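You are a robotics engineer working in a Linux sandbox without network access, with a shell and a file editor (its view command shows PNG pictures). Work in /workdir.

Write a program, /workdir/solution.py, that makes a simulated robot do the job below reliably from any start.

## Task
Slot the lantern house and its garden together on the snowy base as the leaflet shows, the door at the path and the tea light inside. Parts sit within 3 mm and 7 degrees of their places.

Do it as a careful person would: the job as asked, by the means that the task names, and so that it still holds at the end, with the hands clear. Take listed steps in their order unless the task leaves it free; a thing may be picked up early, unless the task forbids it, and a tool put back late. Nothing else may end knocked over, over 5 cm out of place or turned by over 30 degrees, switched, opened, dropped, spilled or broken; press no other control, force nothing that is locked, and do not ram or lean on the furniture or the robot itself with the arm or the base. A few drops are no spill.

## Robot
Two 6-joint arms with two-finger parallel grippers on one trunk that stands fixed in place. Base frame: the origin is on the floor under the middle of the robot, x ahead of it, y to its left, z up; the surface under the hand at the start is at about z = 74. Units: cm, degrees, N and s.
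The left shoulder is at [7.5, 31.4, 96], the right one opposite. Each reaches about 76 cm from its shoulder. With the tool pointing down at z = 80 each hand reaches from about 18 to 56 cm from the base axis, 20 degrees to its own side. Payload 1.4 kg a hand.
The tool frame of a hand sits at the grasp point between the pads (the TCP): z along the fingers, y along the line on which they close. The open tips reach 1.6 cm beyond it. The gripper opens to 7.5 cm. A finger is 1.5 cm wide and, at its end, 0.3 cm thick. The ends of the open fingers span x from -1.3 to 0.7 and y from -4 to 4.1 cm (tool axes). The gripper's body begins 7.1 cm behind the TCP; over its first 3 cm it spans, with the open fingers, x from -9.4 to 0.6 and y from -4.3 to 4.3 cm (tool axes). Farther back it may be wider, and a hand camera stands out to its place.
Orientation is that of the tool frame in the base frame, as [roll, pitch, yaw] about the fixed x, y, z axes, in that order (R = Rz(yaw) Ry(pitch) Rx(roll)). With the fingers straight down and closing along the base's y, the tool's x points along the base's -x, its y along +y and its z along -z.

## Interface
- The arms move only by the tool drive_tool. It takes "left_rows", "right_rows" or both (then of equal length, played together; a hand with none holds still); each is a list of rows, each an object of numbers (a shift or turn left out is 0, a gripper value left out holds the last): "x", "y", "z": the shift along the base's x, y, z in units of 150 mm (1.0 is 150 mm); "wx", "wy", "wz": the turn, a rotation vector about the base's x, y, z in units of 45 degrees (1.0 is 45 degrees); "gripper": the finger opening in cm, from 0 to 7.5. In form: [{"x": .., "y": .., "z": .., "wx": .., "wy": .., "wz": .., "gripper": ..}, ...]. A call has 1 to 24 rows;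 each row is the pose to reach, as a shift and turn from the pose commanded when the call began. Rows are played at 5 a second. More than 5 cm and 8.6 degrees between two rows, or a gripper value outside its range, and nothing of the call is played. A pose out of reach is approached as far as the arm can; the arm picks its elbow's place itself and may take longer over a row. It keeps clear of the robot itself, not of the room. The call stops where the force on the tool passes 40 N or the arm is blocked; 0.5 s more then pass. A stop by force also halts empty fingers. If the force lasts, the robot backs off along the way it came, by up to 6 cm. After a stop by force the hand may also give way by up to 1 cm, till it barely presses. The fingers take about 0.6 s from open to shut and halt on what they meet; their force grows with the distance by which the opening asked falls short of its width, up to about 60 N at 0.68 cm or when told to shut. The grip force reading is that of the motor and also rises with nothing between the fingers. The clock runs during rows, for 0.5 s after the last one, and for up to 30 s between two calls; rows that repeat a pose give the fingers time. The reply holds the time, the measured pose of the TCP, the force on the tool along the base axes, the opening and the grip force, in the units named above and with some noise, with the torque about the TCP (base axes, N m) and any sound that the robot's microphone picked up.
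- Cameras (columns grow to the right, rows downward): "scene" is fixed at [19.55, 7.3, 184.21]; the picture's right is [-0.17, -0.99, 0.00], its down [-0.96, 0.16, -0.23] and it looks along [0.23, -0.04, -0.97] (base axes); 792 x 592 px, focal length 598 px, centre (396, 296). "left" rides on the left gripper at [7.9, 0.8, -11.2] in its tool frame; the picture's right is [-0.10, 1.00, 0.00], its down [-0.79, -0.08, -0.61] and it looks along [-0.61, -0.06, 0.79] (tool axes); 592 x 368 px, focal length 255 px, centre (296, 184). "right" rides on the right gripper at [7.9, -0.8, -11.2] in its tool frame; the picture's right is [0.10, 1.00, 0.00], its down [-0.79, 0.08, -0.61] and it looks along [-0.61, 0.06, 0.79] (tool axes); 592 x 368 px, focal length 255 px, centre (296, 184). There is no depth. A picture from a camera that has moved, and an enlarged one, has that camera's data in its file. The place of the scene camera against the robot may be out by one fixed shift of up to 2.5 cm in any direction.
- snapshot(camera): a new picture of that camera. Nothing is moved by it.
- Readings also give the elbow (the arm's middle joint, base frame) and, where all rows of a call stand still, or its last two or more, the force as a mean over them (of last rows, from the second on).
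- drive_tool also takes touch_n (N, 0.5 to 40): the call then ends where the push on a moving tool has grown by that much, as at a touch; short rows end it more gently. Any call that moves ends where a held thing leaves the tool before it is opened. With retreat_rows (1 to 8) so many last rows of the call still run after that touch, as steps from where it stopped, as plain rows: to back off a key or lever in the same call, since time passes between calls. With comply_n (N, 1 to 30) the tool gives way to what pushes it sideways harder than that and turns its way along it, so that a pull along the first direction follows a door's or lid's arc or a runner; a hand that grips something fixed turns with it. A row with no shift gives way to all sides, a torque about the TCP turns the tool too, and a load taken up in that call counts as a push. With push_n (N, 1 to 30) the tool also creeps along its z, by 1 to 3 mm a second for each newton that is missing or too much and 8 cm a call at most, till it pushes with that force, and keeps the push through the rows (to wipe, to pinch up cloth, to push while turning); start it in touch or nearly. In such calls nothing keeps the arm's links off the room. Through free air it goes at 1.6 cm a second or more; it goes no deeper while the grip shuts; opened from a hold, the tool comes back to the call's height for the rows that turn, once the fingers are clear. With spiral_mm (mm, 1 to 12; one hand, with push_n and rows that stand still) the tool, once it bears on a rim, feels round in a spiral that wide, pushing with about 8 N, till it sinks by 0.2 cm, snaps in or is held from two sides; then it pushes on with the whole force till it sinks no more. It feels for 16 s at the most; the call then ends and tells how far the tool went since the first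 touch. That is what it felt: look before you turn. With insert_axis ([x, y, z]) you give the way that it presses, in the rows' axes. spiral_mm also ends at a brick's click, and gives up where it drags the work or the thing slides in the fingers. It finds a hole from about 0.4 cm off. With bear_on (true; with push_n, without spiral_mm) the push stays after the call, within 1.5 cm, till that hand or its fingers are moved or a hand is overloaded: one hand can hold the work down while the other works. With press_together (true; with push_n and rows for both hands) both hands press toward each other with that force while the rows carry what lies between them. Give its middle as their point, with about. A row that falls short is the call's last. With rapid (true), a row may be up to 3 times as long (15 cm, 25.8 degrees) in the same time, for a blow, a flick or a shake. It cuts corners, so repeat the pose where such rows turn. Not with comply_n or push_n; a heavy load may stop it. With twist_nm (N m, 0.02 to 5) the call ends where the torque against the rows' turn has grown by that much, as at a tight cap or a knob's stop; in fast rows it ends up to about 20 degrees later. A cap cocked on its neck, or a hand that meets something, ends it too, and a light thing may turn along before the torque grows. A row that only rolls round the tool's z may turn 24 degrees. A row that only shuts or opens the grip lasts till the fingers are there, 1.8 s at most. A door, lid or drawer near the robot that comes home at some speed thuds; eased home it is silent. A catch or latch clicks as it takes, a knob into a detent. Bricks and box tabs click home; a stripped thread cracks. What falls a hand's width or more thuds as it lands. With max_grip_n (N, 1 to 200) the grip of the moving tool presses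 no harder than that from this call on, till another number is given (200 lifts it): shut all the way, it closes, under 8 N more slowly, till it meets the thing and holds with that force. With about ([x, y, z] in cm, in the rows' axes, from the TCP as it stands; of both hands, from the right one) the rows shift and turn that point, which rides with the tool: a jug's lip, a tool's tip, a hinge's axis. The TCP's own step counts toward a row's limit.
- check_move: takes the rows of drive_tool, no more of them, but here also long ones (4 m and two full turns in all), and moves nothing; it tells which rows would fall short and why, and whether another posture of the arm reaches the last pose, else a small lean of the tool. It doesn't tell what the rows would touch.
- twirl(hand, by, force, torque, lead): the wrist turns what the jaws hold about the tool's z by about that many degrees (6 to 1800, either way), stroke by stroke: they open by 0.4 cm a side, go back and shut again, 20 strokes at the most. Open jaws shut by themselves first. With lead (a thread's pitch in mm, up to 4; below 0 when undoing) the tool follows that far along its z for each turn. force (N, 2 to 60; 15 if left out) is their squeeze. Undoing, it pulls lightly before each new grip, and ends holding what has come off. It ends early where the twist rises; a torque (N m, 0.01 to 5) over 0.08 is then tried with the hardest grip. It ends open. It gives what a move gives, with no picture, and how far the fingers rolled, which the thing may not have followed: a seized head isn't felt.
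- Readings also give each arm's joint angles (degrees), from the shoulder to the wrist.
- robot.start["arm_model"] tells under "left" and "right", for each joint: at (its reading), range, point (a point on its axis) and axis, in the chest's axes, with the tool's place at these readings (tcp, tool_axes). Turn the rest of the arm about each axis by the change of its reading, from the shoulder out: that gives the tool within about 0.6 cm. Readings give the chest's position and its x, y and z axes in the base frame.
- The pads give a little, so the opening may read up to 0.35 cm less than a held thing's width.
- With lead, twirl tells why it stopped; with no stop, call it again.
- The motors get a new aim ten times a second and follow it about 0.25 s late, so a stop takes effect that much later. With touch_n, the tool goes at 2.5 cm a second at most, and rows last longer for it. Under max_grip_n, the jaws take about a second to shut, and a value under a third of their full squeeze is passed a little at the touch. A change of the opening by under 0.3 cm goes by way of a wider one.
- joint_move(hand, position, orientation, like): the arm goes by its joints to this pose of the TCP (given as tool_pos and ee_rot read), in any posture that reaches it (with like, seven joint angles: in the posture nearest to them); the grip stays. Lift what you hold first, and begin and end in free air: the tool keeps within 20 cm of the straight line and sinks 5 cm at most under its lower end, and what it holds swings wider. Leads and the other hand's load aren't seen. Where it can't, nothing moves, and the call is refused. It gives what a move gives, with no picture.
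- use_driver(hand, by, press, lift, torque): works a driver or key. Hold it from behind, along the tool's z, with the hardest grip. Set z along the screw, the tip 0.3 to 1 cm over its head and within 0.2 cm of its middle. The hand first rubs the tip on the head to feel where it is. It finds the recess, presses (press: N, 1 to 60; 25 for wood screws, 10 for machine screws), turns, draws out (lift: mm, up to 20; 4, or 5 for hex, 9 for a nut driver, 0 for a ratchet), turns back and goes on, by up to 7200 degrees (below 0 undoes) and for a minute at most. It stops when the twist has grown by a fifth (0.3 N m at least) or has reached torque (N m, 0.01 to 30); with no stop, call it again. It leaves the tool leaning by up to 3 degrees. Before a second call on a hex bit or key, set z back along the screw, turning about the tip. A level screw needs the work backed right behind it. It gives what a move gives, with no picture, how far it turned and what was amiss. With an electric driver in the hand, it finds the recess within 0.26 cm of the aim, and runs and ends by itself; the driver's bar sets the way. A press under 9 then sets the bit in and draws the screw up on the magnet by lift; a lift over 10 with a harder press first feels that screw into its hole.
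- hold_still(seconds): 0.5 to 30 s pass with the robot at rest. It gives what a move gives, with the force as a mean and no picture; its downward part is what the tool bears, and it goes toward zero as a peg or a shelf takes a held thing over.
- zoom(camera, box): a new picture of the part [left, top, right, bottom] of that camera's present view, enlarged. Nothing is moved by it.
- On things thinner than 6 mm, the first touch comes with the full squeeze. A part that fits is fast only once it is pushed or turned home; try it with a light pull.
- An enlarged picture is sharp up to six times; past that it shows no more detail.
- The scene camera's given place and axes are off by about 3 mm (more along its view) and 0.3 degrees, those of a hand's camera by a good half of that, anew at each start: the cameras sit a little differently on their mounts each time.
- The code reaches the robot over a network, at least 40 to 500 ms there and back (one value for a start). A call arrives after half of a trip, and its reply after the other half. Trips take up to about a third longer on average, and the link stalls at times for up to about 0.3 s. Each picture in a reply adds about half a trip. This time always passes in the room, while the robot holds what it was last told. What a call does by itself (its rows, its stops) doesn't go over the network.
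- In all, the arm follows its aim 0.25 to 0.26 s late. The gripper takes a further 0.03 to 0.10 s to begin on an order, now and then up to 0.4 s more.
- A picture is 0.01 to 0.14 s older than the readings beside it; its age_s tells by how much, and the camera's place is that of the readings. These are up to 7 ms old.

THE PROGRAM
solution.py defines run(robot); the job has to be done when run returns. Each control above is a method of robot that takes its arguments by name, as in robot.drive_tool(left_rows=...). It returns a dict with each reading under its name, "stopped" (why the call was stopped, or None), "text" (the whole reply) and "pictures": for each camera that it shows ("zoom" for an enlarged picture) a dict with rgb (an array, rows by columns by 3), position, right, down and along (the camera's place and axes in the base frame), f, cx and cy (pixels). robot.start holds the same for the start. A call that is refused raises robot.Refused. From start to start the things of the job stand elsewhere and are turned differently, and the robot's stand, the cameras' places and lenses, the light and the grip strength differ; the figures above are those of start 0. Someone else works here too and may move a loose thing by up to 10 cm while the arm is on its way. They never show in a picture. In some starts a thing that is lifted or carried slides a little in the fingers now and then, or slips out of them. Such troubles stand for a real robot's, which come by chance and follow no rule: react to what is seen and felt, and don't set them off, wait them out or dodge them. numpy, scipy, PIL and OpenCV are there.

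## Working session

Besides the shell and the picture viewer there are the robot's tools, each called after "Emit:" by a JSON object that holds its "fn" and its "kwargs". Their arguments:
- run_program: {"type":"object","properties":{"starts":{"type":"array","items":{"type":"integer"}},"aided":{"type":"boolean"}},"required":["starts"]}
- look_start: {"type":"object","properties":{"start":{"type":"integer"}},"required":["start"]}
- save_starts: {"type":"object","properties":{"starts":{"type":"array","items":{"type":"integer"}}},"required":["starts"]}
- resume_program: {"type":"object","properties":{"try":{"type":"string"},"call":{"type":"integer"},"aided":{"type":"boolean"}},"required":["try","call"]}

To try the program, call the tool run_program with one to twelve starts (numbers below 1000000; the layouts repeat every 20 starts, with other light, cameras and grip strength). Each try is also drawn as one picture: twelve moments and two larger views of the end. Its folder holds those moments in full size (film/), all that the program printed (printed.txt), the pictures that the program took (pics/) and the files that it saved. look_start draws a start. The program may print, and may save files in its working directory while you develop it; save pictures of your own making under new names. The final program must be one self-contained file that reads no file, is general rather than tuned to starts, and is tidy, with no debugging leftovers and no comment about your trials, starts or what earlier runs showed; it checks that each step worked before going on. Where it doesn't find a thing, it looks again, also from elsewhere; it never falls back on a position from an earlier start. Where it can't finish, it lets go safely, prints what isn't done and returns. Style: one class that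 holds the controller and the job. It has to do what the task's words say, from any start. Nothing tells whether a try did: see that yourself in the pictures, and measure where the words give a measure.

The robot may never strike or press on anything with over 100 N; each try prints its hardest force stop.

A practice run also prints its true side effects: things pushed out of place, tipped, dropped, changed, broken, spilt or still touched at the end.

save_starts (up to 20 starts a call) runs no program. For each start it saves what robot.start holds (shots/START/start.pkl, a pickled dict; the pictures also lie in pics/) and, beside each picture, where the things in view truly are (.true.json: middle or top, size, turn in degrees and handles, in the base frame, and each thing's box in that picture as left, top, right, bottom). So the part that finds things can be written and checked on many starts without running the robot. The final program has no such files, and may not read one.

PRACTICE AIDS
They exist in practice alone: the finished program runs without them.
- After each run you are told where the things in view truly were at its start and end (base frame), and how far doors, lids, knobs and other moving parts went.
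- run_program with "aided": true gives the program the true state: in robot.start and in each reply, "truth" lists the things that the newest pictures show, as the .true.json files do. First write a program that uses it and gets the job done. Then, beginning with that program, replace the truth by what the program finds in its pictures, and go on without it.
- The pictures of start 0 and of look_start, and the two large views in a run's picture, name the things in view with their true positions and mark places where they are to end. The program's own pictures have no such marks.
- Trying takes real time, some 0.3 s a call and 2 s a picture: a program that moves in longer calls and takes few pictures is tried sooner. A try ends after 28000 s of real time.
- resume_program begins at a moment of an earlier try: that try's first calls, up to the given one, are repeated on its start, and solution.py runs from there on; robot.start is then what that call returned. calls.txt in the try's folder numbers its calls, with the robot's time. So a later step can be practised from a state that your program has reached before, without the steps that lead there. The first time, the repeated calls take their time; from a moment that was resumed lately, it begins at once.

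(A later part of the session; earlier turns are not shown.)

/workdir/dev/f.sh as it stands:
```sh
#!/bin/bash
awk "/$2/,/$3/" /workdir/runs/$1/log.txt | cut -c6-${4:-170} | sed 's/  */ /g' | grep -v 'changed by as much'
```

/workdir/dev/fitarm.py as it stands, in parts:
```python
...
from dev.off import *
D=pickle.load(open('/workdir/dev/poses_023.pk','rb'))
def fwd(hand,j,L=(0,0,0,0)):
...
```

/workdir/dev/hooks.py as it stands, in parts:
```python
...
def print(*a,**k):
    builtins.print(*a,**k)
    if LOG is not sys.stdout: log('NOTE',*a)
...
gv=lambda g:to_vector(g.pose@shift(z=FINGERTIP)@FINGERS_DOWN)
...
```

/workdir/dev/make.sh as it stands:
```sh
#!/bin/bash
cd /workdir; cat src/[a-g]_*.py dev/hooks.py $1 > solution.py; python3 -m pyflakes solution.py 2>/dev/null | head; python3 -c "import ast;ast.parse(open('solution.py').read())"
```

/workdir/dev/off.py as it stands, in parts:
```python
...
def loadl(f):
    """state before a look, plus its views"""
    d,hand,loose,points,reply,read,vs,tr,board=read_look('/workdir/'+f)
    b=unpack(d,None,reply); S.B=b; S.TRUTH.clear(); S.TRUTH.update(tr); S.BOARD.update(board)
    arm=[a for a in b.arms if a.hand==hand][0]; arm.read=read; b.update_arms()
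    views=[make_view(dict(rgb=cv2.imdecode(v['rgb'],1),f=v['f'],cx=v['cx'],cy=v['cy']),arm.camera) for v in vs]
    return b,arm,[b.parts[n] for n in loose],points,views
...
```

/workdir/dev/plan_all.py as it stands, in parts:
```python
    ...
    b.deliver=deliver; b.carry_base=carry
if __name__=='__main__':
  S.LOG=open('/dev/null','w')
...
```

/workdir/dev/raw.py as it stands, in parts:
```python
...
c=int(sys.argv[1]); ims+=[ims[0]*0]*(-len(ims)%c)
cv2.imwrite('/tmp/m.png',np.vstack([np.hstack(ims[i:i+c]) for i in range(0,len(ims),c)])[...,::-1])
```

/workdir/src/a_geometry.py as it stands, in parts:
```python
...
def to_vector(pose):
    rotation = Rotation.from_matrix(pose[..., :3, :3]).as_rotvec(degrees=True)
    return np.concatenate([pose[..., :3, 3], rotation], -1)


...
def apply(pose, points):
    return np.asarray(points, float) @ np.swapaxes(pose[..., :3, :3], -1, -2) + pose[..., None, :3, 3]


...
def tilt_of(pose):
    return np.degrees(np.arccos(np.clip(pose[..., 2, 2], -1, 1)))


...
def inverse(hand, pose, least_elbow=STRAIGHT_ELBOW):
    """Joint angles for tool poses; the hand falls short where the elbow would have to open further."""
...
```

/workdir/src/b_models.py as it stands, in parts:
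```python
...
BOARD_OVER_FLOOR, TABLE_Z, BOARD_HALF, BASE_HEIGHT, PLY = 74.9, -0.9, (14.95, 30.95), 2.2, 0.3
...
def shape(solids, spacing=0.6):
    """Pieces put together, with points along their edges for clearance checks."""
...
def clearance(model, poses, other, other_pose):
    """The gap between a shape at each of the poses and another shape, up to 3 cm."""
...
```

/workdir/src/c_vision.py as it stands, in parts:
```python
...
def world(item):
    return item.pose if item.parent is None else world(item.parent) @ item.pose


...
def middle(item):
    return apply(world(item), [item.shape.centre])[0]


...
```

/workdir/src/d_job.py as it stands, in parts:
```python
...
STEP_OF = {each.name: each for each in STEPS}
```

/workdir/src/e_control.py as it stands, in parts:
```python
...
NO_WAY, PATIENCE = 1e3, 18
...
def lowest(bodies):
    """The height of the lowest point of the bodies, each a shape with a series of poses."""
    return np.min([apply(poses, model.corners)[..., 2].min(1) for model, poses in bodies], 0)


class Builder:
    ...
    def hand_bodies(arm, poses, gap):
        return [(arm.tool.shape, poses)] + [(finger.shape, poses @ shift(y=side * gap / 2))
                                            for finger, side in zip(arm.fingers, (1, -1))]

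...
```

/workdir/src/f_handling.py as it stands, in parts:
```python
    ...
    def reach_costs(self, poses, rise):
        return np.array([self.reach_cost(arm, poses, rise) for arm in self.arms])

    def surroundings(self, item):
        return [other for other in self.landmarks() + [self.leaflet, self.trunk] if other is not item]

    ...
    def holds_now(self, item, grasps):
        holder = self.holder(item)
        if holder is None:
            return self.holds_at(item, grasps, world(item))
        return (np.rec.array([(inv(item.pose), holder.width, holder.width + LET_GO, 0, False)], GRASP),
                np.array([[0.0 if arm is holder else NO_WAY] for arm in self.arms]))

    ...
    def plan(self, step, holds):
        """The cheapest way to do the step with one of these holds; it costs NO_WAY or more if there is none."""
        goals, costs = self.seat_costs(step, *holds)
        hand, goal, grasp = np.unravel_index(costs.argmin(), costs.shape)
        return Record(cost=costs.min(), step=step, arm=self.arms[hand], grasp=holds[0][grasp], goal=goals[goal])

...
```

```bash
cd /workdir && cat src/c_vision.py
```

```text
# --------------------------------------------------------------------------------------- vision

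OPPONENT = np.array([[0.2, 0.2, 0.2], [1, -1, 0], [-0.35, -0.35, 0.7]], np.float32).T
RANDOM = np.random.default_rng(0)


def thing(name, model=None, pose=None, parent=None):
    """A frame in the world, with or without a shape. Its pose counts from its parent."""
    pose = np.eye(4) if pose is None else pose
    return Record(name=name, shape=model, pose=pose, parent=parent, share=0.0, amount=0.0, flat=False, known=True)


def world(item):
    return item.pose if item.parent is None else world(item.parent) @ item.pose


def rides_on(item, carrier):
    return item is carrier or (item.parent is not None and rides_on(item.parent, carrier))


def present(item):
    return item.known and (item.parent is None or present(item.parent))


def among(item, things):
    return any(item is other for other in things)


def camera_pose(picture):
    pose = shift(*picture['position'])
    axes = np.array([picture['right'], picture['down'], picture['along']], float).T
    pose[:3, :3] = Rotation.from_matrix(axes).as_matrix()
    return pose


def make_view(picture, camera):
    rgb = np.asarray(picture['rgb'], np.float32)
    return Record(camera=camera, f=picture['f'], centre=np.array([picture['cx'], picture['cy']], float), rgb=rgb,
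                  size=np.array(rgb.shape[1::-1]), image=cv2.GaussianBlur(rgb @ OPPONENT, (0, 0), 0.7),
                  slopes={}, enlarged=None)


def to_pixels(view, points):
    """Points in the camera's axes as pixels."""
    return view.centre + view.f * points[..., :2] / np.maximum(points[..., 2:], 0.5)


def project(view, points):
    return to_pixels(view, apply(inv(world(view.camera)), points))


def rays(view, pixels):
    """Directions in the camera's axes, of depth 1."""
    return np.concatenate([(pixels - view.centre) / view.f, np.ones(pixels.shape[:-1] + (1,))], -1)


def on_level(view, pixels, z):
    """Where the pixels' rays meet a horizontal plane."""
    pose = world(view.camera)
    directions = rays(view, np.asarray(pixels, float)) @ pose[:3, :3].T
    return pose[:3, 3] + directions * (z - pose[2, 3]) / np.minimum(directions[..., 2:], -1e-3)


def cast(view, things, pixels):
    """Depth, thing and shaded colour that the model shows at these pixels."""
    (x, y, _), camera = rays(view, pixels).T.astype(np.float32, order='C'), inv(world(view.camera))
    depth, owner = np.full(len(pixels), np.inf, np.float32), np.full(len(pixels), -1)
    colour = np.tile(np.array(OAK, float), (len(pixels), 1))

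    def within(low, high, some):
        return (x[some] > low[0]) & (x[some] < high[0]) & (y[some] > low[1]) & (y[some] < high[1]) & (depth[some] > low[2])

    for index, item in enumerate(things):
        model, pose = item.shape, camera @ world(item)
        seen = apply(pose, model.points).T.astype(np.float32)
        seen[:2] /= np.maximum(seen[2], 0.1)
        low, high = seen.min(1), seen.max(1)
        low[:2, low[2] < 0.5], high[:2, low[2] < 0.5], low[2, high[2] < 0.5] = -np.inf, np.inf, np.inf
        near = np.flatnonzero(within(low.min(1), high.max(1), slice(None)))
        if not len(near):
            continue
        piece, ray = np.nonzero(within(low[..., None], high[..., None], near))
        (a, b, c, d), ray = (model.planes @ inv(pose)).T.astype(np.float32).take(piece, 2), near[ray]
        slope = a * x[ray] + b * y[ray] + c
        reach = -d / np.where(slope == 0, 1e-9, slope)
        entry = np.where(slope < 0, reach, -np.inf)
        enter, leave = entry.max(0), np.where(slope < 0, np.inf, reach).min(0)
        hit = np.flatnonzero((enter > 0.5) & (enter < np.minimum(leave, depth[ray])))
        hit = hit[np.argsort(-enter[hit])]
        piece, face, ray = piece[hit], entry[:, hit].argmax(0), ray[hit]
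        shade = 0.7 + 0.3 * model.planes[..., :3] @ world(item)[2, :3]
        depth[ray], owner[ray], colour[ray] = enter[hit], index, (model.colours * shade[..., None])[piece, face]
    return depth, owner, colour


def edge_on(view, item):
    way = (inv(world(item)) @ world(view.camera))[:3, 3] - item.shape.centre
    return item.flat and abs(way[1]) < 0.2 * norm(way)


def edge_samples(view, things, wanted, spacing=7.0):
    """Points on the wanted things' visible edges, with the change of colour to expect across them.
    Between faces of one colour the light decides which is the brighter, so the change may go either way."""
    camera, found = inv(world(view.camera)), []
    for index, item in enumerate(things):
        if not among(item, wanted):
            continue
        pose = camera @ world(item)
        ends = item.shape.edges
        pieces = np.ceil(norm(ends[:, 1] - ends[:, 0], axis=1) / 3).astype(int)
        edge = np.repeat(np.arange(len(ends)), pieces)
        rank = np.arange(len(edge)) - np.repeat(np.cumsum(pieces) - pieces, pieces)
        span = (ends[edge, 1] - ends[edge, 0]) / pieces[edge, None]
        start = ends[edge, 0] + span * rank[:, None]
        a, b = apply(pose, start), apply(pose, start + span)
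        line = to_pixels(view, b) - to_pixels(view, a)
        length = norm(line, axis=1)
        count = np.where((np.minimum(a[:, 2], b[:, 2]) > 3) & (length > 2.5), np.ceil(length / spacing), 0).astype(int)
        edge = np.repeat(np.arange(len(start)), count)
        along = (np.arange(len(edge)) - np.repeat(np.cumsum(count) - count, count) + 0.5) / count[edge]
        points = start[edge] + span[edge] * along[:, None]
        seen = apply(pose, points)
        pixels = to_pixels(view, seen)
        keep = ((pixels > 3) & (pixels < view.size - 3)).all(1)
        if view.enlarged is not None:
            keep &= ((pixels < view.enlarged[:2]) | (pixels > view.enlarged[2:])).any(1)
        normal = line[edge, ::-1] * (1, -1) / length[edge, None]
        weight = np.minimum(length[edge] / count[edge] / spacing, 1)
        found.append(np.c_[np.full(len(edge), index), points, pixels, normal, seen[:, 2], weight][keep])
    rows = np.vstack(found) if found else np.zeros((0, 10))
    cell = np.c_[rows[:, 0], np.floor(rows[:, 4:6] / 1.5), np.round(abs(rows[:, 6]) * 4), np.floor(rows[:, 8] * 2)]
    rows = rows[np.unique(cell, axis=0, return_index=True)[1]]
    rows = rows[cast(view, things, rows[:, 4:6])[0] > rows[:, 8] - 0.06]
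    beside = rows[:, 4:6] + np.array([-1.3, -0.4, 0.4, 1.3])[:, None, None] * rows[:, 6:8]
    depth, owner, colour = (a.reshape((4, len(rows)) + a.shape[1:]) for a in cast(view, things, beside.reshape(-1, 2)))
    contrast = (colour[2] + colour[3] - colour[0] - colour[1]) / 2 @ OPPONENT
    masked = ((owner != rows[:, 0]) & (depth < rows[:, 8] - 0.5)).any(0)
    either = (colour_angle(colour, colour[0]) < 0.01).all(0)
    outline = np.ptp(np.minimum(depth[1:3], 200), axis=0) > 0.4
    keep = ((norm(contrast, axis=1) > 9) | either & outline) & (owner == rows[:, 0]).any(0) & ~masked
    contrast[either] = np.maximum(abs(contrast[either]), (25, 0, 0))
    rows = rows[keep]
    trusted = np.array([not edge_on(view, item) for item in things])[rows[:, 0].astype(int)]
    return Record(owner=rows[:, 0].astype(int), points=rows[:, 1:4], pixels=rows[:, 4:6], normal=rows[:, 6:8],
                  depth=rows[:, 8], weight=rows[:, 9], contrast=contrast[keep], either=either[keep], trusted=trusted)


def sample_image(image, pixels):
    flat = (pixels.reshape(-1, pixels.shape[-2], 2) - 0.5).astype(np.float32)
    values = cv2.remap(image, flat[..., 0], flat[..., 1], cv2.INTER_LINEAR, borderMode=cv2.BORDER_REPLICATE)
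    return values.reshape(pixels.shape[:-1] + (-1,))


def likeness(change, contrast, either):
    """How strong a change of colour is in the expected way, and from 0 to 1 how well it agrees."""
    size = norm(contrast, axis=-1)
    along = (change * contrast).sum(-1) / size
    along = np.maximum(along, -along * either)
    return along, along / (along + 0.25 * size + 3) * (along / (norm(change, axis=-1) + 1e-3)) ** 2


def edge_peaks(view, samples, reach):
    """The likeliest edges across each sample: their offsets in pixels and their merits."""
    steps = np.arange(-reach - 2, reach + 3.0)
    line = samples.pixels[:, None] + steps[:, None] * samples.normal[:, None]
    tangent = samples.normal[:, None, ::-1] * (1, -1)
    profile = sum(sample_image(view.image, line + k * tangent) for k in (-1.5, 0, 1.5)) / 3
    change = (profile[:, 2:] - profile[:, :-2]) * 1.5
    strength, merit = likeness(change, samples.contrast[:, None], samples.either[:, None])
    before, here, after = strength[:, :-2], strength[:, 1:-1], strength[:, 2:]
    merit = merit[:, 1:-1] * ((here >= before) & (here > after))
    offset = steps[2:-2] + np.clip(0.5 * (before - after) / np.minimum(before - 2 * here + after, -1e-6), -0.5, 0.5)
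    best = np.argsort(-merit, axis=1)[:, :4]
    return np.take_along_axis(offset, best, 1), np.take_along_axis(merit, best, 1)


def placed(things, samples):
    poses = np.array([world(item) for item in things])[samples.owner]
    return np.einsum('nij,nj->ni', poses[:, :3, :3], samples.points) + poses[:, :3, 3]


def carried(view, things, samples, item):
    """For each sample: 1 if it moves with the frame, -1 if the camera does, 0 if both or neither."""
    riders = np.array([rides_on(other, item) for other in things], float)
    return riders[samples.owner] - rides_on(view.camera, item)


def freedom(item, spread, pivot=None):
    """How far a frame may be off, in the pivot's axes: standard deviations of its shift and turn, or a covariance."""
    pivot = np.eye(4) if pivot is None else inv(world(item)) @ pivot
    root = np.linalg.cholesky(spread) if np.ndim(spread) == 2 else np.diag(np.maximum(spread, 1e-3))
    return Record(item=item, pivot=tidy(pivot), root=root, expected=item.pose @ pivot)


def nudge(free, step):
    free.item.pose = tidy(free.item.pose @ free.pivot @ from_vector(step) @ inv(free.pivot))


def poses_of(freedoms):
    return [(free.item, free.item.pose) for free in freedoms]


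def restore(poses):
    for item, pose in poses:
        item.pose = pose


def linearised(view, things, samples, freedoms):
    """How far each sample has moved across its edge, and the derivative by the frames' poses."""
    points, camera = placed(things, samples), world(view.camera)
    seen = apply(inv(camera), points)
    moved = ((to_pixels(view, seen) - samples.pixels) * samples.normal).sum(1)
    pull = np.c_[samples.normal, -(samples.normal * seen[:, :2]).sum(1) / seen[:, 2]] * (view.f / seen[:, 2:])
    columns = []
    for free in freedoms:
        pose = world(free.item) @ free.pivot
        way = pull @ camera[:3, :3].T @ pose[:3, :3]
        lever = np.radians(np.cross(apply(inv(pose), points), way))
        columns.append(np.c_[way, lever] * carried(view, things, samples, free.item)[:, None])
    return moved, np.hstack(columns)


def refine(views, things, wanted, freedoms, reaches=(10, 4)):
    """Fits the free frames to the edges. Notes on each wanted thing the amount of its edges in view and the
    share that agree. Returns the covariance of the frames."""
    root = block_diag(*[free.root for free in freedoms])
    stiffness = np.linalg.inv(root @ root.T)
    for reach in reaches:
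        sets = [(view, edge_samples(view, things, wanted)) for view in views]
        sets = [(view, samples, *edge_peaks(view, samples, reach)) for view, samples in sets if len(samples.owner)]
        for width in np.r_[np.geomspace(reach * 0.6, 1.0, 7), 1.0]:
            normal = stiffness
            gradient = -stiffness @ np.concatenate([to_vector(inv(free.expected) @ free.item.pose @ free.pivot)
                                                    for free in freedoms])
            agree, total = np.zeros(len(things)), np.zeros(len(things))
            for view, samples, offsets, merits in sets:
                moved, jacobian = linearised(view, things, samples, freedoms)
                noise = np.hypot(0.7, 0.012 * view.f / samples.depth)
                loose = norm(jacobian @ root, axis=1)
                scale = np.hypot(noise, np.minimum(width, 2 * loose))[:, None]
                miss = offsets - moved[:, None]
                votes = merits ** 2 / (1 + (miss / scale) ** 2 / 2) ** 2
                best = votes.argmax(1)[:, None]
                miss, vote, merit = (np.take_along_axis(a, best, 1)[:, 0] for a in (miss, votes, merits))
                weight = vote * samples.weight * samples.trusted / noise ** 2
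                normal = normal + jacobian.T @ (jacobian * weight[:, None])
                gradient += jacobian.T @ (weight * miss)
                good = (merit > 0.25) & (abs(miss) < 1 + noise)
                agree += np.bincount(samples.owner, samples.weight * good, len(things))
                total += np.bincount(samples.owner, samples.weight, len(things))
            for free, change in zip(freedoms, np.linalg.solve(normal, gradient).reshape(-1, 6)):
                nudge(free, change)
    for item, good, amount in zip(things, agree, total):
        if among(item, wanted):
            item.share, item.amount = good / max(amount, 1e-6), amount
    return np.linalg.inv(normal)


def slopes(view, blur):
    if blur not in view.slopes:
        smooth = cv2.GaussianBlur(view.image, (0, 0), blur)
        view.slopes[blur] = [np.ascontiguousarray(g * 2.5 * blur, np.float32) for g in np.gradient(smooth, axis=(1, 0))]
    return view.slopes[blur]


def search(view, things, wanted, free, count=500):
    """Moves one frame, within its freedom, to where the edges agree best. Returns their mean likeness."""
    samples = edge_samples(view, things, wanted)
    sign = carried(view, things, samples, free.item)
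    chosen = RANDOM.permutation(np.flatnonzero(sign * samples.trusted))
    chosen = chosen[np.argsort(-samples.weight[chosen] * RANDOM.uniform(0.2, 1, len(chosen)))[:240]]
    if len(chosen) < 6:
        return 0.0
    pose = world(free.item) @ free.pivot
    points, to_camera = apply(inv(pose), placed(things, samples)[chosen]), inv(world(view.camera)) @ pose
    normal, contrast = samples.normal[chosen].astype(np.float32), samples.contrast[chosen].astype(np.float32)
    jacobian = linearised(view, things, samples, [free])[1][chosen] @ free.root
    stretch, axes = np.linalg.eigh(jacobian.T @ jacobian / len(chosen))
    stretch = np.sqrt(np.maximum(stretch, 1e-9))
    width, best = stretch.max(), np.zeros((1, 6))
    while True:
        steps = RANDOM.normal(size=(count, 6)) * np.minimum(1, width / stretch) @ axes.T
        steps[:len(best)] = 0
        tries = best[np.arange(count) % len(best)] + steps
        moves = from_vector(tries @ free.root.T)
        pixels = to_pixels(view, apply(to_camera @ (moves if sign[chosen[0]] > 0 else inv(moves)), points))
        across, down = slopes(view, 2.0 ** int(np.clip(np.log2(width / 2), 0, 3)))
        change = sample_image(across, pixels) * normal[:, :1] + sample_image(down, pixels) * normal[:, 1:]
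        inside = ((pixels > 0) & (pixels < view.size)).all(-1)
        merit = np.where(inside, likeness(change, contrast, samples.either[chosen])[1], 0.12).mean(1)
        merit -= 0.002 * (tries ** 2).sum(1)
        best = tries[np.argsort(-merit)[:12]]
        if width < 2.5:
            nudge(free, free.root @ best[0])
            return merit.max()
        width /= 1.8


def colour_angle(a, b):
    cos = (a * np.asarray(b, float)).sum(-1) / (norm(a, axis=-1) * norm(b, axis=-1) + 1e-6)
    return np.arccos(np.clip(cos, -1, 1))


def balanced_colours(view):
    """Every other pixel with its colour, balanced so that the board has its usual one."""
    rgb = cv2.resize(view.rgb, None, fx=0.5, fy=0.5, interpolation=cv2.INTER_AREA)
    pixels = np.indices(rgb.shape[:2])[::-1].reshape(2, -1).T * 2 + 1.0
    rgb = rgb.reshape(-1, 3)
    board = colour_angle(rgb, TEAL) < 0.12
    return pixels, rgb * (TEAL / np.median(rgb[board], 0) if board.sum() > 200 else 1)


def spot_map(points, weights, cell=0.5, half=110):
    """Sums the weights on a level grid; returns it with the coordinate of each row and column."""
    edges = np.arange(-half, half + cell, cell)
    grid = np.histogram2d(points[:, 0], points[:, 1], (edges, edges), weights=weights)[0]
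    return grid.astype(np.float32), edges[:-1] + cell / 2


def fit_board(view, free):
    """Moves the frame that carries the camera till the board's colour lies on the board and the table's beside it."""
    pixels, rgb = balanced_colours(view)
    size = view.size[::-1] // 2
    teal, oak = (ndimage.binary_opening(((colour_angle(rgb, colour) < limit) & (rgb.sum(1) > 120)).reshape(size),
                                        iterations=2) for colour, limit in ((TEAL, 0.12), (OAK, 0.07)))
    if teal.sum() < 1500:
        return
    hull = cv2.convexHull(np.argwhere(teal)[:, ::-1].astype(np.int32))
    inside = cv2.fillConvexPoly(np.zeros(size, np.uint8), hull, 1) > 0
    outline = inside & ~ndimage.binary_erosion(inside)
    on_edge = ndimage.binary_dilation(teal) & ndimage.binary_dilation(oak & ~inside, iterations=4)
    pixels, on_edge, start = pixels[outline.ravel()], on_edge[outline], free.item.pose

    def misses(step):
        free.item.pose = start
        nudge(free, free.root @ step)
        outside = (abs(on_level(view, pixels, 0)[:, :2]) - BOARD_HALF).max(1)
        return np.r_[np.where(on_edge, outside, np.maximum(outside, 0)), 0.3 * step]

    rough = least_squares(misses, np.zeros(6), loss='soft_l1').x
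    misses(least_squares(misses, rough, loss='cauchy', f_scale=0.4).x)


def colour_gap(a, b):
    """How unlike two colours are; shade counts for little."""
    return np.hypot(colour_angle(a, b), 0.1 * np.log((norm(a, axis=-1) + 1) / norm(b, axis=-1)))


def sightings(view, things, item, blind):
    """Patches of the item's colours that the known things don't account for: their middles and their areas."""
    pixels, rgb = balanced_colours(view)
    own = np.min([colour_gap(rgb, colour) for colour in item.colours], 0)
    pixels, rgb, own = pixels[own < 0.12], rgb[own < 0.12], own[own < 0.12]
    _, owner, expected = cast(view, things, pixels)
    hidden = np.isin(owner, [i for i, other in enumerate(things) if among(other, blind)])
    level, width = min(item.shape.size) / 2, max(item.shape.size) / 1.5
    points = on_level(view, pixels, level)[(own + 0.02 < colour_gap(rgb, expected)) & ~hidden]
    grid, axis = spot_map(points, (2 * norm(points - world(view.camera)[:3, 3], axis=1) / view.f) ** 2)
    patch = (cv2.GaussianBlur(grid, (0, 0), width) - cv2.GaussianBlur(grid, (0, 0), 2 * width)) * 2 * np.pi * width ** 2
    peaks = np.argwhere((patch == ndimage.maximum_filter(patch, 7)) & (patch > 0.03 * width ** 2))
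    return np.c_[axis[peaks], np.full(len(peaks), level)], patch[tuple(peaks.T)]


def middle(item):
    return apply(world(item), [item.shape.centre])[0]


def corners_of(item):
    return apply(world(item), item.shape.corners)


def resting(model, pose):
    """The shape turned as in the pose, with its middle over the origin and its lowest point on it."""
    return shift(*-apply(pose, [model.centre])[0, :2], -apply(pose, model.corners)[:, 2].min()) @ pose


def lying(item, spot, yaw, rest):
    """The item's pose when it rests on the ground with its middle over the spot."""
    return planar(*spot[:2], ground(np.asarray(spot)), yaw) @ resting(item.shape, rest)


def settled(item):
    """The pose into which the item falls when it is let go on level ground."""
    turned = min((world(item) @ inv(rest) for rest in item.rests), key=tilt_of)
    return lying(item, middle(item), yaw_of(turned), inv(turned) @ world(item))


def upright_freedom(item, slide, rise, rock, spin):
    return freedom(item, [slide, slide, rise, rock, rock, spin], shift(*middle(item)))


def evidence(item):
    return item.amount * (2 * item.share - 1)


def recognise(views, things, item, poses, rise, rock):
    """Tries the item near each of the poses, and leaves it in the one that fits best."""
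    slide, trials, fits = 0.25 + 0.1 * max(item.shape.size), [], []
    for item.pose in poses:
        trials.append((search(views[-1], things, [item], upright_freedom(item, slide, rise, rock, 10), 200), item.pose))
    for _, item.pose in sorted(trials, key=lambda trial: -trial[0])[:5]:
        search(views[-1], things, [item], upright_freedom(item, slide / 3, rise, rock, 4), 300)
        refine(views, things, [item], [upright_freedom(item, 0.5, rise, rock, 5)], (6, 4))
        fits.append((evidence(item), item.pose, item.share, item.amount))
    _, item.pose, item.share, item.amount = max(fits, key=lambda fit: fit[0])


def compare_twin(view, things, item):
    """Weighs the item's pose against the turned one that looks nearly the same, and keeps the likelier."""
    fits, start = [], item.pose
    for yaw in (0, item.twin):
        item.pose = start @ turn('z', yaw)
        search(view, things, [item], upright_freedom(item, 0.3, 0.15, 2, 3), 300)
        refine([view], things, [item], [upright_freedom(item, 0.4, 0.2, 2, 3)], (6, 4))
        fits.append((evidence(item), item.pose, item.share, item.amount))
    lead = item.lead + fits[0][0] - fits[1][0]
    item.lead, (_, item.pose, item.share, item.amount) = abs(lead), fits[int(lead < 0)]


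def zoom_box(view, points):
    """The part of the picture, in its own proportions, that holds the points."""
    pixels = project(view, points).clip(0, view.size)
    size = view.size * np.clip(((pixels.max(0) - pixels.min(0) + 16) / view.size).max(), 1 / 5.5, 0.6)
    corner = np.clip((pixels.max(0) + pixels.min(0) - size) / 2, 0, view.size - size)
    return [int(value) for value in (*corner, *(corner + size))]
```

```bash
cd /workdir && cat > dev/near.py <<'E'
import sys,glob,re
run,c=sys.argv[1].split(':'); fs=sorted(glob.glob('/workdir/runs/%s/l*.pk'%run),key=lambda f:abs(int(re.findall(r'l(\d+)\.pk',f)[0])-int(c)-0.1))
print(fs[0].replace('/workdir/',''))
E
cat > dev/raw2.py <<'E'
import sys,glob,re; sys.path.insert(0,'/workdir')
from dev.off import *
def near(a):
    run,c=a.split(':'); return min(glob.glob('/workdir/runs/%s/l*.pk'%run),key=lambda f:abs(int(re.findall(r'l(\d+)\.pk',f)[0])-int(c)-0.1)).replace('/workdir/','')
if __name__=='__main__':
  ims=[]
  for a in sys.argv[2:]:
    k=0 if a.endswith('w') else -1; f=near(a.rstrip('w')); b,arm,loose,points,views=loadl(f); im=cv2.resize(views[k].rgb.astype(np.uint8),(592,368),interpolation=cv2.INTER_CUBIC)
    cv2.putText(im,f[9:],(4,14),0,0.5,(255,255,0),1); ims.append(im)
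  c=int(sys.argv[1]); ims+=[ims[0]*0]*(-len(ims)%c)
  cv2.imwrite('/tmp/m.png',np.vstack([np.hstack(ims[i:i+c]) for i in range(0,len(ims),c)])[...,::-1])
E
bash dev/make.sh; python3 dev/raw2.py 3 025_start72:746 025_start72:1020 025_start73:199w 025_start75:102w 025_start75:722w 025_start78:852 025_start79:266 025_start79:600 025_start72:413 | tail -3
```

```text
(no output)
```

View /tmp/m.png

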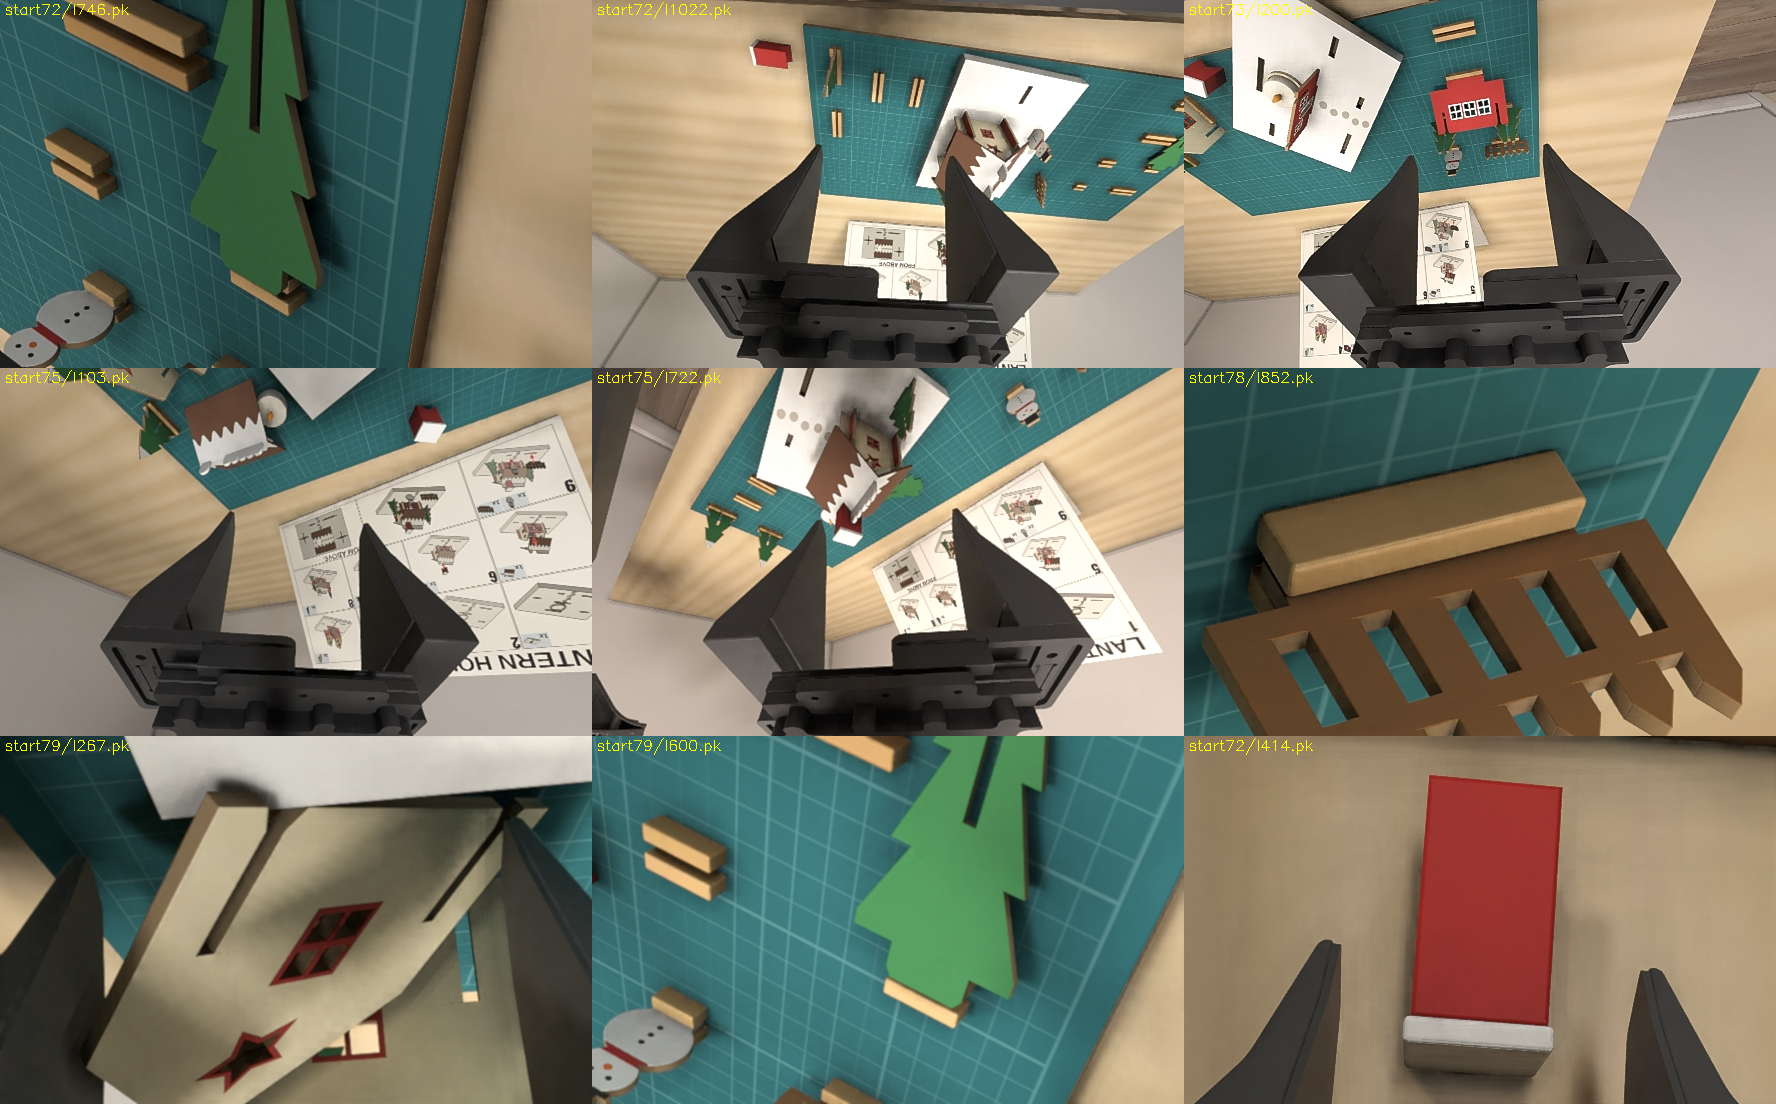

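```bash
cd /workdir && bash dev/f.sh 025_start72 "c399 STEP" "c417 NOTE" 200; bash dev/f.sh 025_start72 "c450 STEP" "c465 NOTE" 200 | tail -7; bash dev/f.sh 025_start76 "c10 SURVEY" "c33 STEP" 170 | grep -i "light\|look"; cat > /tmp/t.py <<'E'
import sys; sys.path.insert(0,'/workdir')
from dev.off import *
b,arm,loose,points,views=loadl('runs/025_start72/l414.pk')
print(inverse(arm.hand,arm.command),inverse(arm.hand,arm.read),to_vector(arm.read),b.reply['right_elbow'])
E
python3 /tmp/t.py
```

```text
c399 STEP chimney roof right 7.2 [ 0. 0. 3.35 -36.72 -36.72 -84.46] w 2.2
c407 look right True [-0.3 0.17 -0.04 -0.55 -0.83 -0.43] board 0.99/423
c407 chimney 0.78/145 [ 0. 0.23 -0.05 2.45 -0.17 -0.39] err [ 0.07 0.05 -0.1 ] yaw -1.1/178.9 tilt 90.6/88
c411 look right True [-0.11 0.15 0.04 -0.13 -0.27 -0.22] board 0.99/385
c411 chimney 0.71/162 [-0. -0.03 -0.02 -0.47 0.02 -0.08] err [ 0.07 0.07 -0.12] yaw -1.0/178.9 tilt 90.2/88
c411 hover [ 0.05 -0.13 0.06 0.08 0.73 0.27]
c414 look right True [-0.08 0.07 -0. -0.15 -0.22 0.06] board 0.99/384
c414 chimney 0.72/159 [ 0.01 -0.01 -0. -0.1 -0.01 -0.03] err [ 0.08 0.07 -0.12] yaw -1.1/178.9 tilt 90.1/88
c416 feel left 0.55 F [-0.3, 0.0, 0.4]
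c417 NOTE the fingers missed the chimney; looking round
c459 look right True [-0.15 0.12 -0.01 -0.24 -0.26 -0.17] board 0.99/392
c459 chimney 0.70/163 [-0. -0.03 -0.02 -0.24 -0.02 -0.14] err [ 0.07 0.07 -0.12] yaw -1.1/178.9 tilt 90.1/88
c459 hover [-0.02 0.15 0.04 -0.11 0.07 -0.32]
c462 look right True [-0.01 0.03 0.06 -0.11 -0.14 -0.07] board 1.00/381
c462 chimney 0.71/163 [-0. -0. -0. -0.03 0.01 0.02] err [ 0.07 0.07 -0.12] yaw -1.1/178.9 tilt 90.1/88
c464 feel left 0.35 F [0.0, 0.3, 0.4]
c465 NOTE the fingers missed the chimney; looking round
c13 look left True [-3.59 -6.03 0.09 0.52 0.34 2.79] board 0.68/499
c18 recognise tea light 1 [43.11 27.6 0.75] 0.14/82 err [30.51 7.8 -0.95] yaw 3.5/-151.0 tilt 15.2/0 0.6s
c18 recognise tea light 29 [43.15 27.69 0.31] 0.14/62 err [30.55 7.89 -1.39] yaw 97.3/-151.0 tilt 57.1/0 3.9s
c19 recognise tea light 1 [-4.82 -3.1 3.6 ] 0.22/122 err [-17.42 -22.9 1.9 ] yaw 17.0/-151.0 tilt 32.3/0 0.4s
c19 recognise tea light 29 [-5.55 -2.31 1.88] 0.66/77 err [-18.15 -22.11 0.18] yaw 77.8/-151.0 tilt 174.0/0 3.5s
c19 released tea light [ -0.72 1.01 1.4 139.68 103.69 0.24] 0.66/77 not seated
c22 look right True [-1.32 -1.43 0.37 -0.51 2.7 -3.49] board 0.87/327
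c28 look left True [ 0.14 0.3 -0.05 -0.16 0.17 0.19] board 0.89/539
c28 tea light 0.86/18 [ 0.03 0.42 0. 0.17 -0.05 0.53] err [-17.74 -22.16 0.22] yaw 77.3/-151.0 tilt 174.1/0
c33 look right True [ 0.05 0.09 -0.34 0.04 0.83 -0.25] board 0.87/483
c33 tea light 0.34/21 [-0.24 0.06 0.08 0.05 0.03 0.1 ] err [-17.72 -22.41 0.16] yaw 77.2/-151.0 tilt 174.1/0
c33 STEP tea light board right 3.3 [ 0.05 -0.05 0.78 -65.31 -157.68 -5.71] w 3.6 [ -6.12 -38.87 2.53 135.94 108.8 0.45]
[-45.44  35.35 136.71  36.39  58.11  41.39] [-45.64  35.49 136.95  36.76  57.76  41.3 ] [  23.82  -32.02   78.23 -108.72  -98.68  -43.73] [18.1, -42.28, 117.5]
```

```bash
cd /workdir && cat dev/f.sh; grep -n "c41[5-7] \|c46[3-5] " runs/025_start72/log.txt | cut -c1-260; sed -n '414,417p' runs/025_start72/calls.txt; ls runs/025_start72 | grep -v "\.pk" ; grep -h "feel left" runs/02[35]_start*/log.txt | awk '{v=$5; b=(v<0.15)?"<.15":(v<0.25)?"<.25":(v<0.35)?"<.35":(v<0.6)?"<.6":"more"; n[b]++} END{for(k in n)print k,n[k]}'
```

```text
#!/bin/bash
awk "/$2/,/$3/" /workdir/runs/$1/log.txt | cut -c6-${4:-170} | sed 's/  */ /g' | grep -v 'changed by as much'
379:1096 c415    ! stopped in row 6 (right hand): the force on the tool changed by as much as was asked; the commanded pose now lies on the row's line, as far along as t
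380:1097 c416    ! stopped in row 2 (right hand): the force on the tool changed by as much as was asked; the commanded pose now lies on the row's line, as far along as t
381:1097 c416   feel left 0.55 F [-0.3, 0.0, 0.4]
382:1098 c417 NOTE the fingers missed the chimney; looking round
383:1098 c417 SURVEY 2
420:1184 c463    ! stopped in row 6 (right hand): the force on the tool changed by as much as was asked; the commanded pose now lies on the row's line, as far along as t
421:1185 c464    ! stopped in row 1 (right hand): the force on the tool changed by as much as was asked; the commanded pose now lies on the row's line, as far along as t
422:1185 c464   feel left 0.35 F [0.0, 0.3, 0.4]
423:1186 c465 NOTE the fingers missed the chimney; looking round
424:1186 c465 SURVEY 2
414 648.5 s zoom
415 651.0 s drive_tool
416 652.4 s drive_tool
417 653.5 s drive_tool
calls.txt
film
film.png
log.txt
pics
printed.txt
solution.py
<.35 66
more 44
<.6 92
<.15 586
<.25 68
```

```bash
cd /workdir && cat > /tmp/t.py <<'E'
import sys; sys.path.insert(0,'/workdir')
from dev.off import *
b,arm,loose,points,views=loadl('runs/025_start72/l414.pk')
it=loose[0]; way=b.plan(STEP_OF['chimney'],b.holds_now(it,it.grasps)); P=world(it)@way.grasp.pose
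print(way.cost,gv(way.grasp),to_vector(P),180-tilt_of(P),P[:3,:3])
for m,p in b.hand_bodies(arm,P[None],way.grasp.opening):
    c=apply(p[0],m.corners); print(c[c[:,2].argmin()],[(o.name,round(float(clearance(m,p,o.shape,world(o))[0]),2)) for o in b.surroundings(it) if clearance(m,p,o.shape,world(o))[0]<3])
print(middle(it))
E
OMP_NUM_THREADS=1 python3 /tmp/t.py; grep -n "def clearance" -A16 src/*.py; sed -n 182,207p src/b_models.py; sed -n 1,12p src/b_models.py; grep -n "def chimney_shape" -A12 src/b_models.py
```

```text
7.291121594184781 [  0.     0.     3.35 -36.72 -36.72 -84.46] [ -11.39  -37.34    1.45 -103.09 -101.25  -40.82] 43.17121206298634 [[ 0.01  1.    0.01]
 [ 0.73 -0.02  0.68]
 [ 0.68  0.   -0.73]]
[-16.   -48.7   -0.24] [('trunk', 0.47)]
[ -9.38 -36.7   -0.11] []
[-15.99 -48.13  -0.12] [('trunk', 1.0)]
[-11.35 -34.89   0.28]
src/b_models.py:250:def clearance(model, poses, other, other_pose):
src/b_models.py-251-    """The gap between a shape at each of the poses and another shape, up to 3 cm."""
src/b_models.py-252-    relative, gap = inv(other_pose) @ poses, np.full(len(poses), 3.0)
src/b_models.py-253-    corners = apply(relative, model.corners)
src/b_models.py-254-    near = np.flatnonzero(np.maximum(other.low - corners.max(1), corners.min(1) - other.high).max(1) < 3)
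src/b_models.py-255-    for some in np.array_split(near, len(near) // 50 + 1) if len(near) else ():
src/b_models.py-256-        gap[some] = np.minimum(distance_to(other, apply(relative[some], model.skin)),
src/b_models.py-257-                               distance_to(model, apply(inv(relative[some]), other.skin)))
src/b_models.py-258-    return np.minimum(gap, 3.0)
RACKS = {'door wall': (-12, 21.5, -90, 4.8), 'window wall': (-6.5, 21.5, -90, 4.8),
         'first gable': (-9, -16.5, 0, 4.0), 'second gable': (-9, -21.7, 0, 4.0),
         'first tabbed half': (-1, 17.5, -90, 2.4), 'second tabbed half': (-1, 26, -90, 2.4),
         'first pointed half': (-2.5, -27.2, 0, 4.4), 'second pointed half': (-11, -27.2, 0, 4.4),
         'snowman': (5, 17, -90, 1.8), 'fence': (5, 25.5, -90, 4.4)}
RACK_POINTS = np.vstack([apply(planar(x, y, 0, yaw), [(u, v, 0) for u, v in rectangle(-size / 2, size / 2, -0.7, 0.7)])
                         for x, y, yaw, size in RACKS.values()])


def board_shape():
    x, y = BOARD_HALF
    solids = [prism(rectangle(-x, x, -y, y), 2, low, high, colour)
              for low, high, colour in ((-0.1, 0, TEAL), (TABLE_Z, -0.1, TAN))]
    solids += [paint(rectangle(x - 0.05, x + 0.05, -30, 30), GRID) for x in range(-10, 11, 5)]
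    solids += [paint(rectangle(-14, 14, y - 0.05, y + 0.05), GRID) for y in range(-25, 26, 5)]
    for x, y, yaw, length in RACKS.values():
        for s in (1, -1):
            outline = [(u, s * v, 0) for u, v in rectangle(-length / 2, length / 2, 0.2, 0.68)]
            solids.append(prism(apply(planar(x, y, 0, yaw), outline)[:, :2], 2, 0, 0.8, WOOD))
    return shape(solids, 5.0)


def leaflet_shape():
    """Its origin lies in the middle of its foot; it leans toward +x."""
    return shape([prism([(0, 0.2), (18.9, 26.5), (19.2, 26.3), (0.3, 0)], 1, -21, 21, WHITE)], 3.0)


# ----------------------------------------------------------------------------- models of things

# The world's origin is the middle of the board's top, with y along its length, to the robot's left.
BOARD_OVER_FLOOR, TABLE_Z, BOARD_HALF, BASE_HEIGHT, PLY = 74.9, -0.9, (14.95, 30.95), 2.2, 0.3
TABLE, SAFE_GROUND = np.array([(-21, -55), (45, 48)]), np.array([(-15, -46), (15, 31)])
OAK, TEAL, GRID, WHITE = (207, 180, 142), (50, 97, 97), (85, 130, 128), (235, 229, 220)
SLOT, STONE, CREAM, WOOD = (70, 55, 40), (175, 165, 150), (232, 216, 170), (205, 168, 120)
RED, GREEN, BEIGE, BROWN = (155, 56, 48), (54, 90, 52), (190, 176, 142), (130, 90, 70)
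TAN, BLACK, FLAME = (145, 106, 72), (50, 50, 50), (240, 160, 50)


161:def chimney_shape():
162-    legs = [prism([(s * 1.05, 0), (s * 1.2, 0), (s * 1.2, 3.7), (0, 3.7), (0, 1.05)], 0, -1, 1, RED) for s in (1, -1)]
163-    return shape(legs + [prism(rectangle(-1.1, 1.1, -1.3, 1.3), 2, 3.7, 4, WHITE)])
164-
165-
166-RING_Y = 2.5
167-SLOTS = {'door wall': (0, -0.3, 4.88), 'window wall': (0, 5.3, 4.88), 'left': (-8.3, 3.5, 2.48),
168-         'right': (8.3, -1.2, 2.48), 'snowman': (3, -5.6, 1.88), 'fence': (-5.2, -5.8, 4.48)}
169-
170-
171-def base_shape():
172-    """Its origin lies in the middle of its top; the path leads toward -y."""
173-    outer, inner = ellipse(0, RING_Y, 2.15, 2.15, 20), ellipse(0, RING_Y, 1.88, 1.88, 20)
```

```bash
cd /workdir && sed -n 12,88p src/b_models.py; cat > dev/why.py <<'E'
import sys; sys.path.insert(0,'/workdir')
from dev.raw2 import *
from collections import Counter
def why(b,it,g=None):
    g=it.all_grasps if g is None else g; P=world(it)@g.pose; r=b.reach_costs(P,3).min(0); ok=np.flatnonzero(r<NO_WAY); print(it.name,to_vector(world(it)),'grasps',len(g),'reachable',len(ok))
    others=b.surroundings(it); rows=[]
    bodies=b.hand_bodies(b.arms[0],P[ok],g.opening[ok]); G=np.array([[clearance(m,p,o.shape,world(o)) for o in others]+[lowest([(m,p)])-TABLE_Z] for m,p in bodies])
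    names=[o.name for o in others]+['table']; worst=G.min((0,1))
    for i in np.argsort(-worst)[:6]:
        bi,oi=np.unravel_index(G[...,i].argmin(),G.shape[:2]); print('  ',gv(g[ok[i]]),'w %.1f'%g.width[ok[i]],'reach %.1f gap %.2f'%(r[ok[i]],worst[i]),'HFF'[bi],names[oi])
if __name__=='__main__':
  for a in sys.argv[1:]:
    f,n=a.split('='); b,arm,loose,points,views=loadl(near(f)); it=b.parts[n.replace('_',' ')]; why(b,it)
E
OMP_NUM_THREADS=1 python3 dev/why.py 025_start73:202=window_wall 025_start75:107=tea_light 025_start75:725=second_tabbed_half 025_start79:381=second_gable 2>&1 | tail -40
```

```text
def solid(points, colour, rim=None, decal=False):
    """A convex piece; the faces that don't look along y have the rim's colour."""
    points = np.asarray(points, float)
    hull = ConvexHull(points)
    _, first, face = np.unique(hull.equations.round(4) + 0.0, axis=0, return_index=True, return_inverse=True)
    planes, face = hull.equations[first], face.ravel()
    edges = [np.delete(hull.simplices[i], k) for i, row in enumerate(hull.neighbors)
             for k, j in enumerate(row) if i < j and face[i] != face[j]]
    colours = np.where(abs(planes[:, 1:2]) > 0.99, colour, rim or colour)
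    return Record(points=points[hull.vertices], planes=planes, edges=points[np.array(edges)],
                  colours=colours, decal=decal)


def prism(outline, axis, low, high, colour, rim=None, decal=False):
    points = [np.insert(np.asarray(outline, float), axis, level, axis=1) for level in (low, high)]
    return solid(np.vstack(points), colour, rim, decal)


def rectangle(left, right, low, high):
    return [(left, low), (right, low), (right, high), (left, high)]


def ellipse(x, y, rx, ry, count=16):
    angles = (np.arange(count) + 0.5) * 2 * np.pi / count
    grow = 2 / (1 + np.cos(np.pi / count))
    return np.c_[x + grow * rx * np.cos(angles), y + grow * ry * np.sin(angles)]


def mirrored(outline):
    return [(-x, z) for x, z in outline]


def symmetric(outline):
    return list(outline) + mirrored(outline)


def ply(outline, colour, rim=WOOD):
    return prism(outline, 1, -PLY / 2, PLY / 2, colour, rim)


def ply_pair(outline, colour):
    return [ply(outline, colour), ply(mirrored(outline), colour)]


def tab(half, colour, rim=WOOD):
    return ply(symmetric([(half - 0.2, 0), (half, 0.25), (half, 1)]), colour, rim)


def printed(outline, colour):
    """A mark on both faces of a plate."""
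    return prism(outline, 1, -PLY / 2 - 0.005, PLY / 2 + 0.005, colour, decal=True)


def paint(outline, colour):
    return prism(outline, 2, -0.01, 0.003, colour, decal=True)


def shape(solids, spacing=0.6):
    """Pieces put together, with points along their edges for clearance checks."""
    edges = np.vstack([s.edges for s in solids])
    bodies = [s for s in solids if not s.decal]
    skin = np.vstack([np.linspace(a, b, int(norm(b - a) / spacing) + 2) for s in bodies for a, b in s.edges])
    skin = skin[np.unique(np.floor(skin / (spacing / 2)), axis=0, return_index=True)[1]]

    def padded(arrays):
        return np.array([np.resize(each, (max(map(len, arrays)), each.shape[1])) for each in arrays], float)

    corners = np.vstack([s.points for s in solids])
    low, high = corners.min(0), corners.max(0)
    return Record(edges=edges, skin=skin, corners=corners[ConvexHull(corners).vertices],
                  low=low, high=high, centre=(low + high) / 2, size=high - low,
                  points=padded([s.points for s in solids]), planes=padded([s.planes for s in solids]),
                  colours=padded([s.colours for s in solids]), body=np.vstack([s.planes for s in bodies]),
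                  starts=np.cumsum([len(s.planes) for s in bodies[:-1]], dtype=int))


window wall [-6.64 21.46  0.77 45.22 46.03 80.42] grasps 94 reachable 40
   [ -1.22   0.22   3.3  -89.   -15.69  15.69] w 6.6 reach 1.7 gap -0.14 F board
   [ -1.98   0.38   3.3   36.28 105.38 105.38] w 6.6 reach 1.7 gap -0.14 F board
   [ -1.98   0.22   3.3   20.53 116.4  116.4 ] w 6.6 reach 1.2 gap -0.14 F board
   [ -1.6    0.01   3.3  -90.    -0.     0.  ] w 6.6 reach 1.6 gap -0.14 F board
   [  0.38   0.22   3.3  -89.   -15.69  15.69] w 6.6 reach 1.5 gap -0.15 F board
   [ -1.6    0.01   3.3    0.   127.28 127.28] w 6.6 reach 0.9 gap -0.15 F first tabbed half
tea light [  2.36 -14.1   -0.28  -0.07  -1.1    3.57] grasps 384 reachable 190
   [ -0.05   0.19   0.92  27.41 -21.03 102.29] w 3.6 reach 0.8 gap -0.06 F roof
   [  0.02  -0.07   0.78  -9.16   7.03 104.7 ] w 3.6 reach 0.4 gap -0.07 F roof
   [  0.05  -0.19   0.92 -19.61 -25.55 -73.18] w 3.6 reach 0.7 gap -0.08 F roof
   [-0.14  0.    0.85  0.   20.    0.  ] w 3.6 reach 5.4 gap -0.08 F roof
   [  0.04  -0.13   0.85 -13.08 -17.05 -74.19] w 3.6 reach 0.5 gap -0.09 F roof
   [ -0.07   0.12   0.85  20.91 -12.07 118.57] w 3.6 reach 0.6 gap -0.10 F roof
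second tabbed half [  8.66   0.98  -0.04  88.71 -18.44 -17.62] grasps 50 reachable 24
   [ -0.     0.38   5.98 -96.18 -96.18 -46.91] w 2.8 reach 1.2 gap -0.04 F board
   [ -0.     0.38   3.78 -96.18 -96.18 -46.91] w 3.8 reach 1.2 gap -0.04 F board
   [  0.     0.22   0.77 -54.34  54.34  77.6 ] w 4.8 reach 0.6 gap -0.04 F board
   [  0.     0.01   5.6  -69.28  69.28  69.28] w 2.8 reach 0.5 gap -0.04 F board
   [ -0.     0.38   1.53 -96.18 -96.18 -46.91] w 4.8 reach 1.2 gap -0.04 F board
   [  0.     0.01   3.4  -69.28  69.28  69.28] w 3.8 reach 0.4 gap -0.04 F board
second gable [   5.55  -25.06   -0.03   35.57 -108.39 -109.91] grasps 42 reachable 14
   [ -0.85   0.22   1.12 -54.34 -54.34 -77.6 ] w 6.6 reach 0.8 gap -0.05 F board
   [ -0.85   0.22   1.88 -83.74 -83.74 -58.63] w 6.6 reach 0.9 gap -0.05 F board
   [ -0.85   0.01   1.5  -69.28 -69.28 -69.28] w 6.6 reach 0.4 gap -0.05 F board
   [ -0.85   0.38   1.12 -40.58  40.58  83.21] w 6.6 reach 1.0 gap -0.06 F board
   [ -0.85   0.22   1.12 -54.34  54.34  77.6 ] w 6.6 reach 0.5 gap -0.06 F board
   [  0.85   0.22   1.88 -83.74 -83.74 -58.63] w 6.6 reach 1.0 gap -0.14 F board
```

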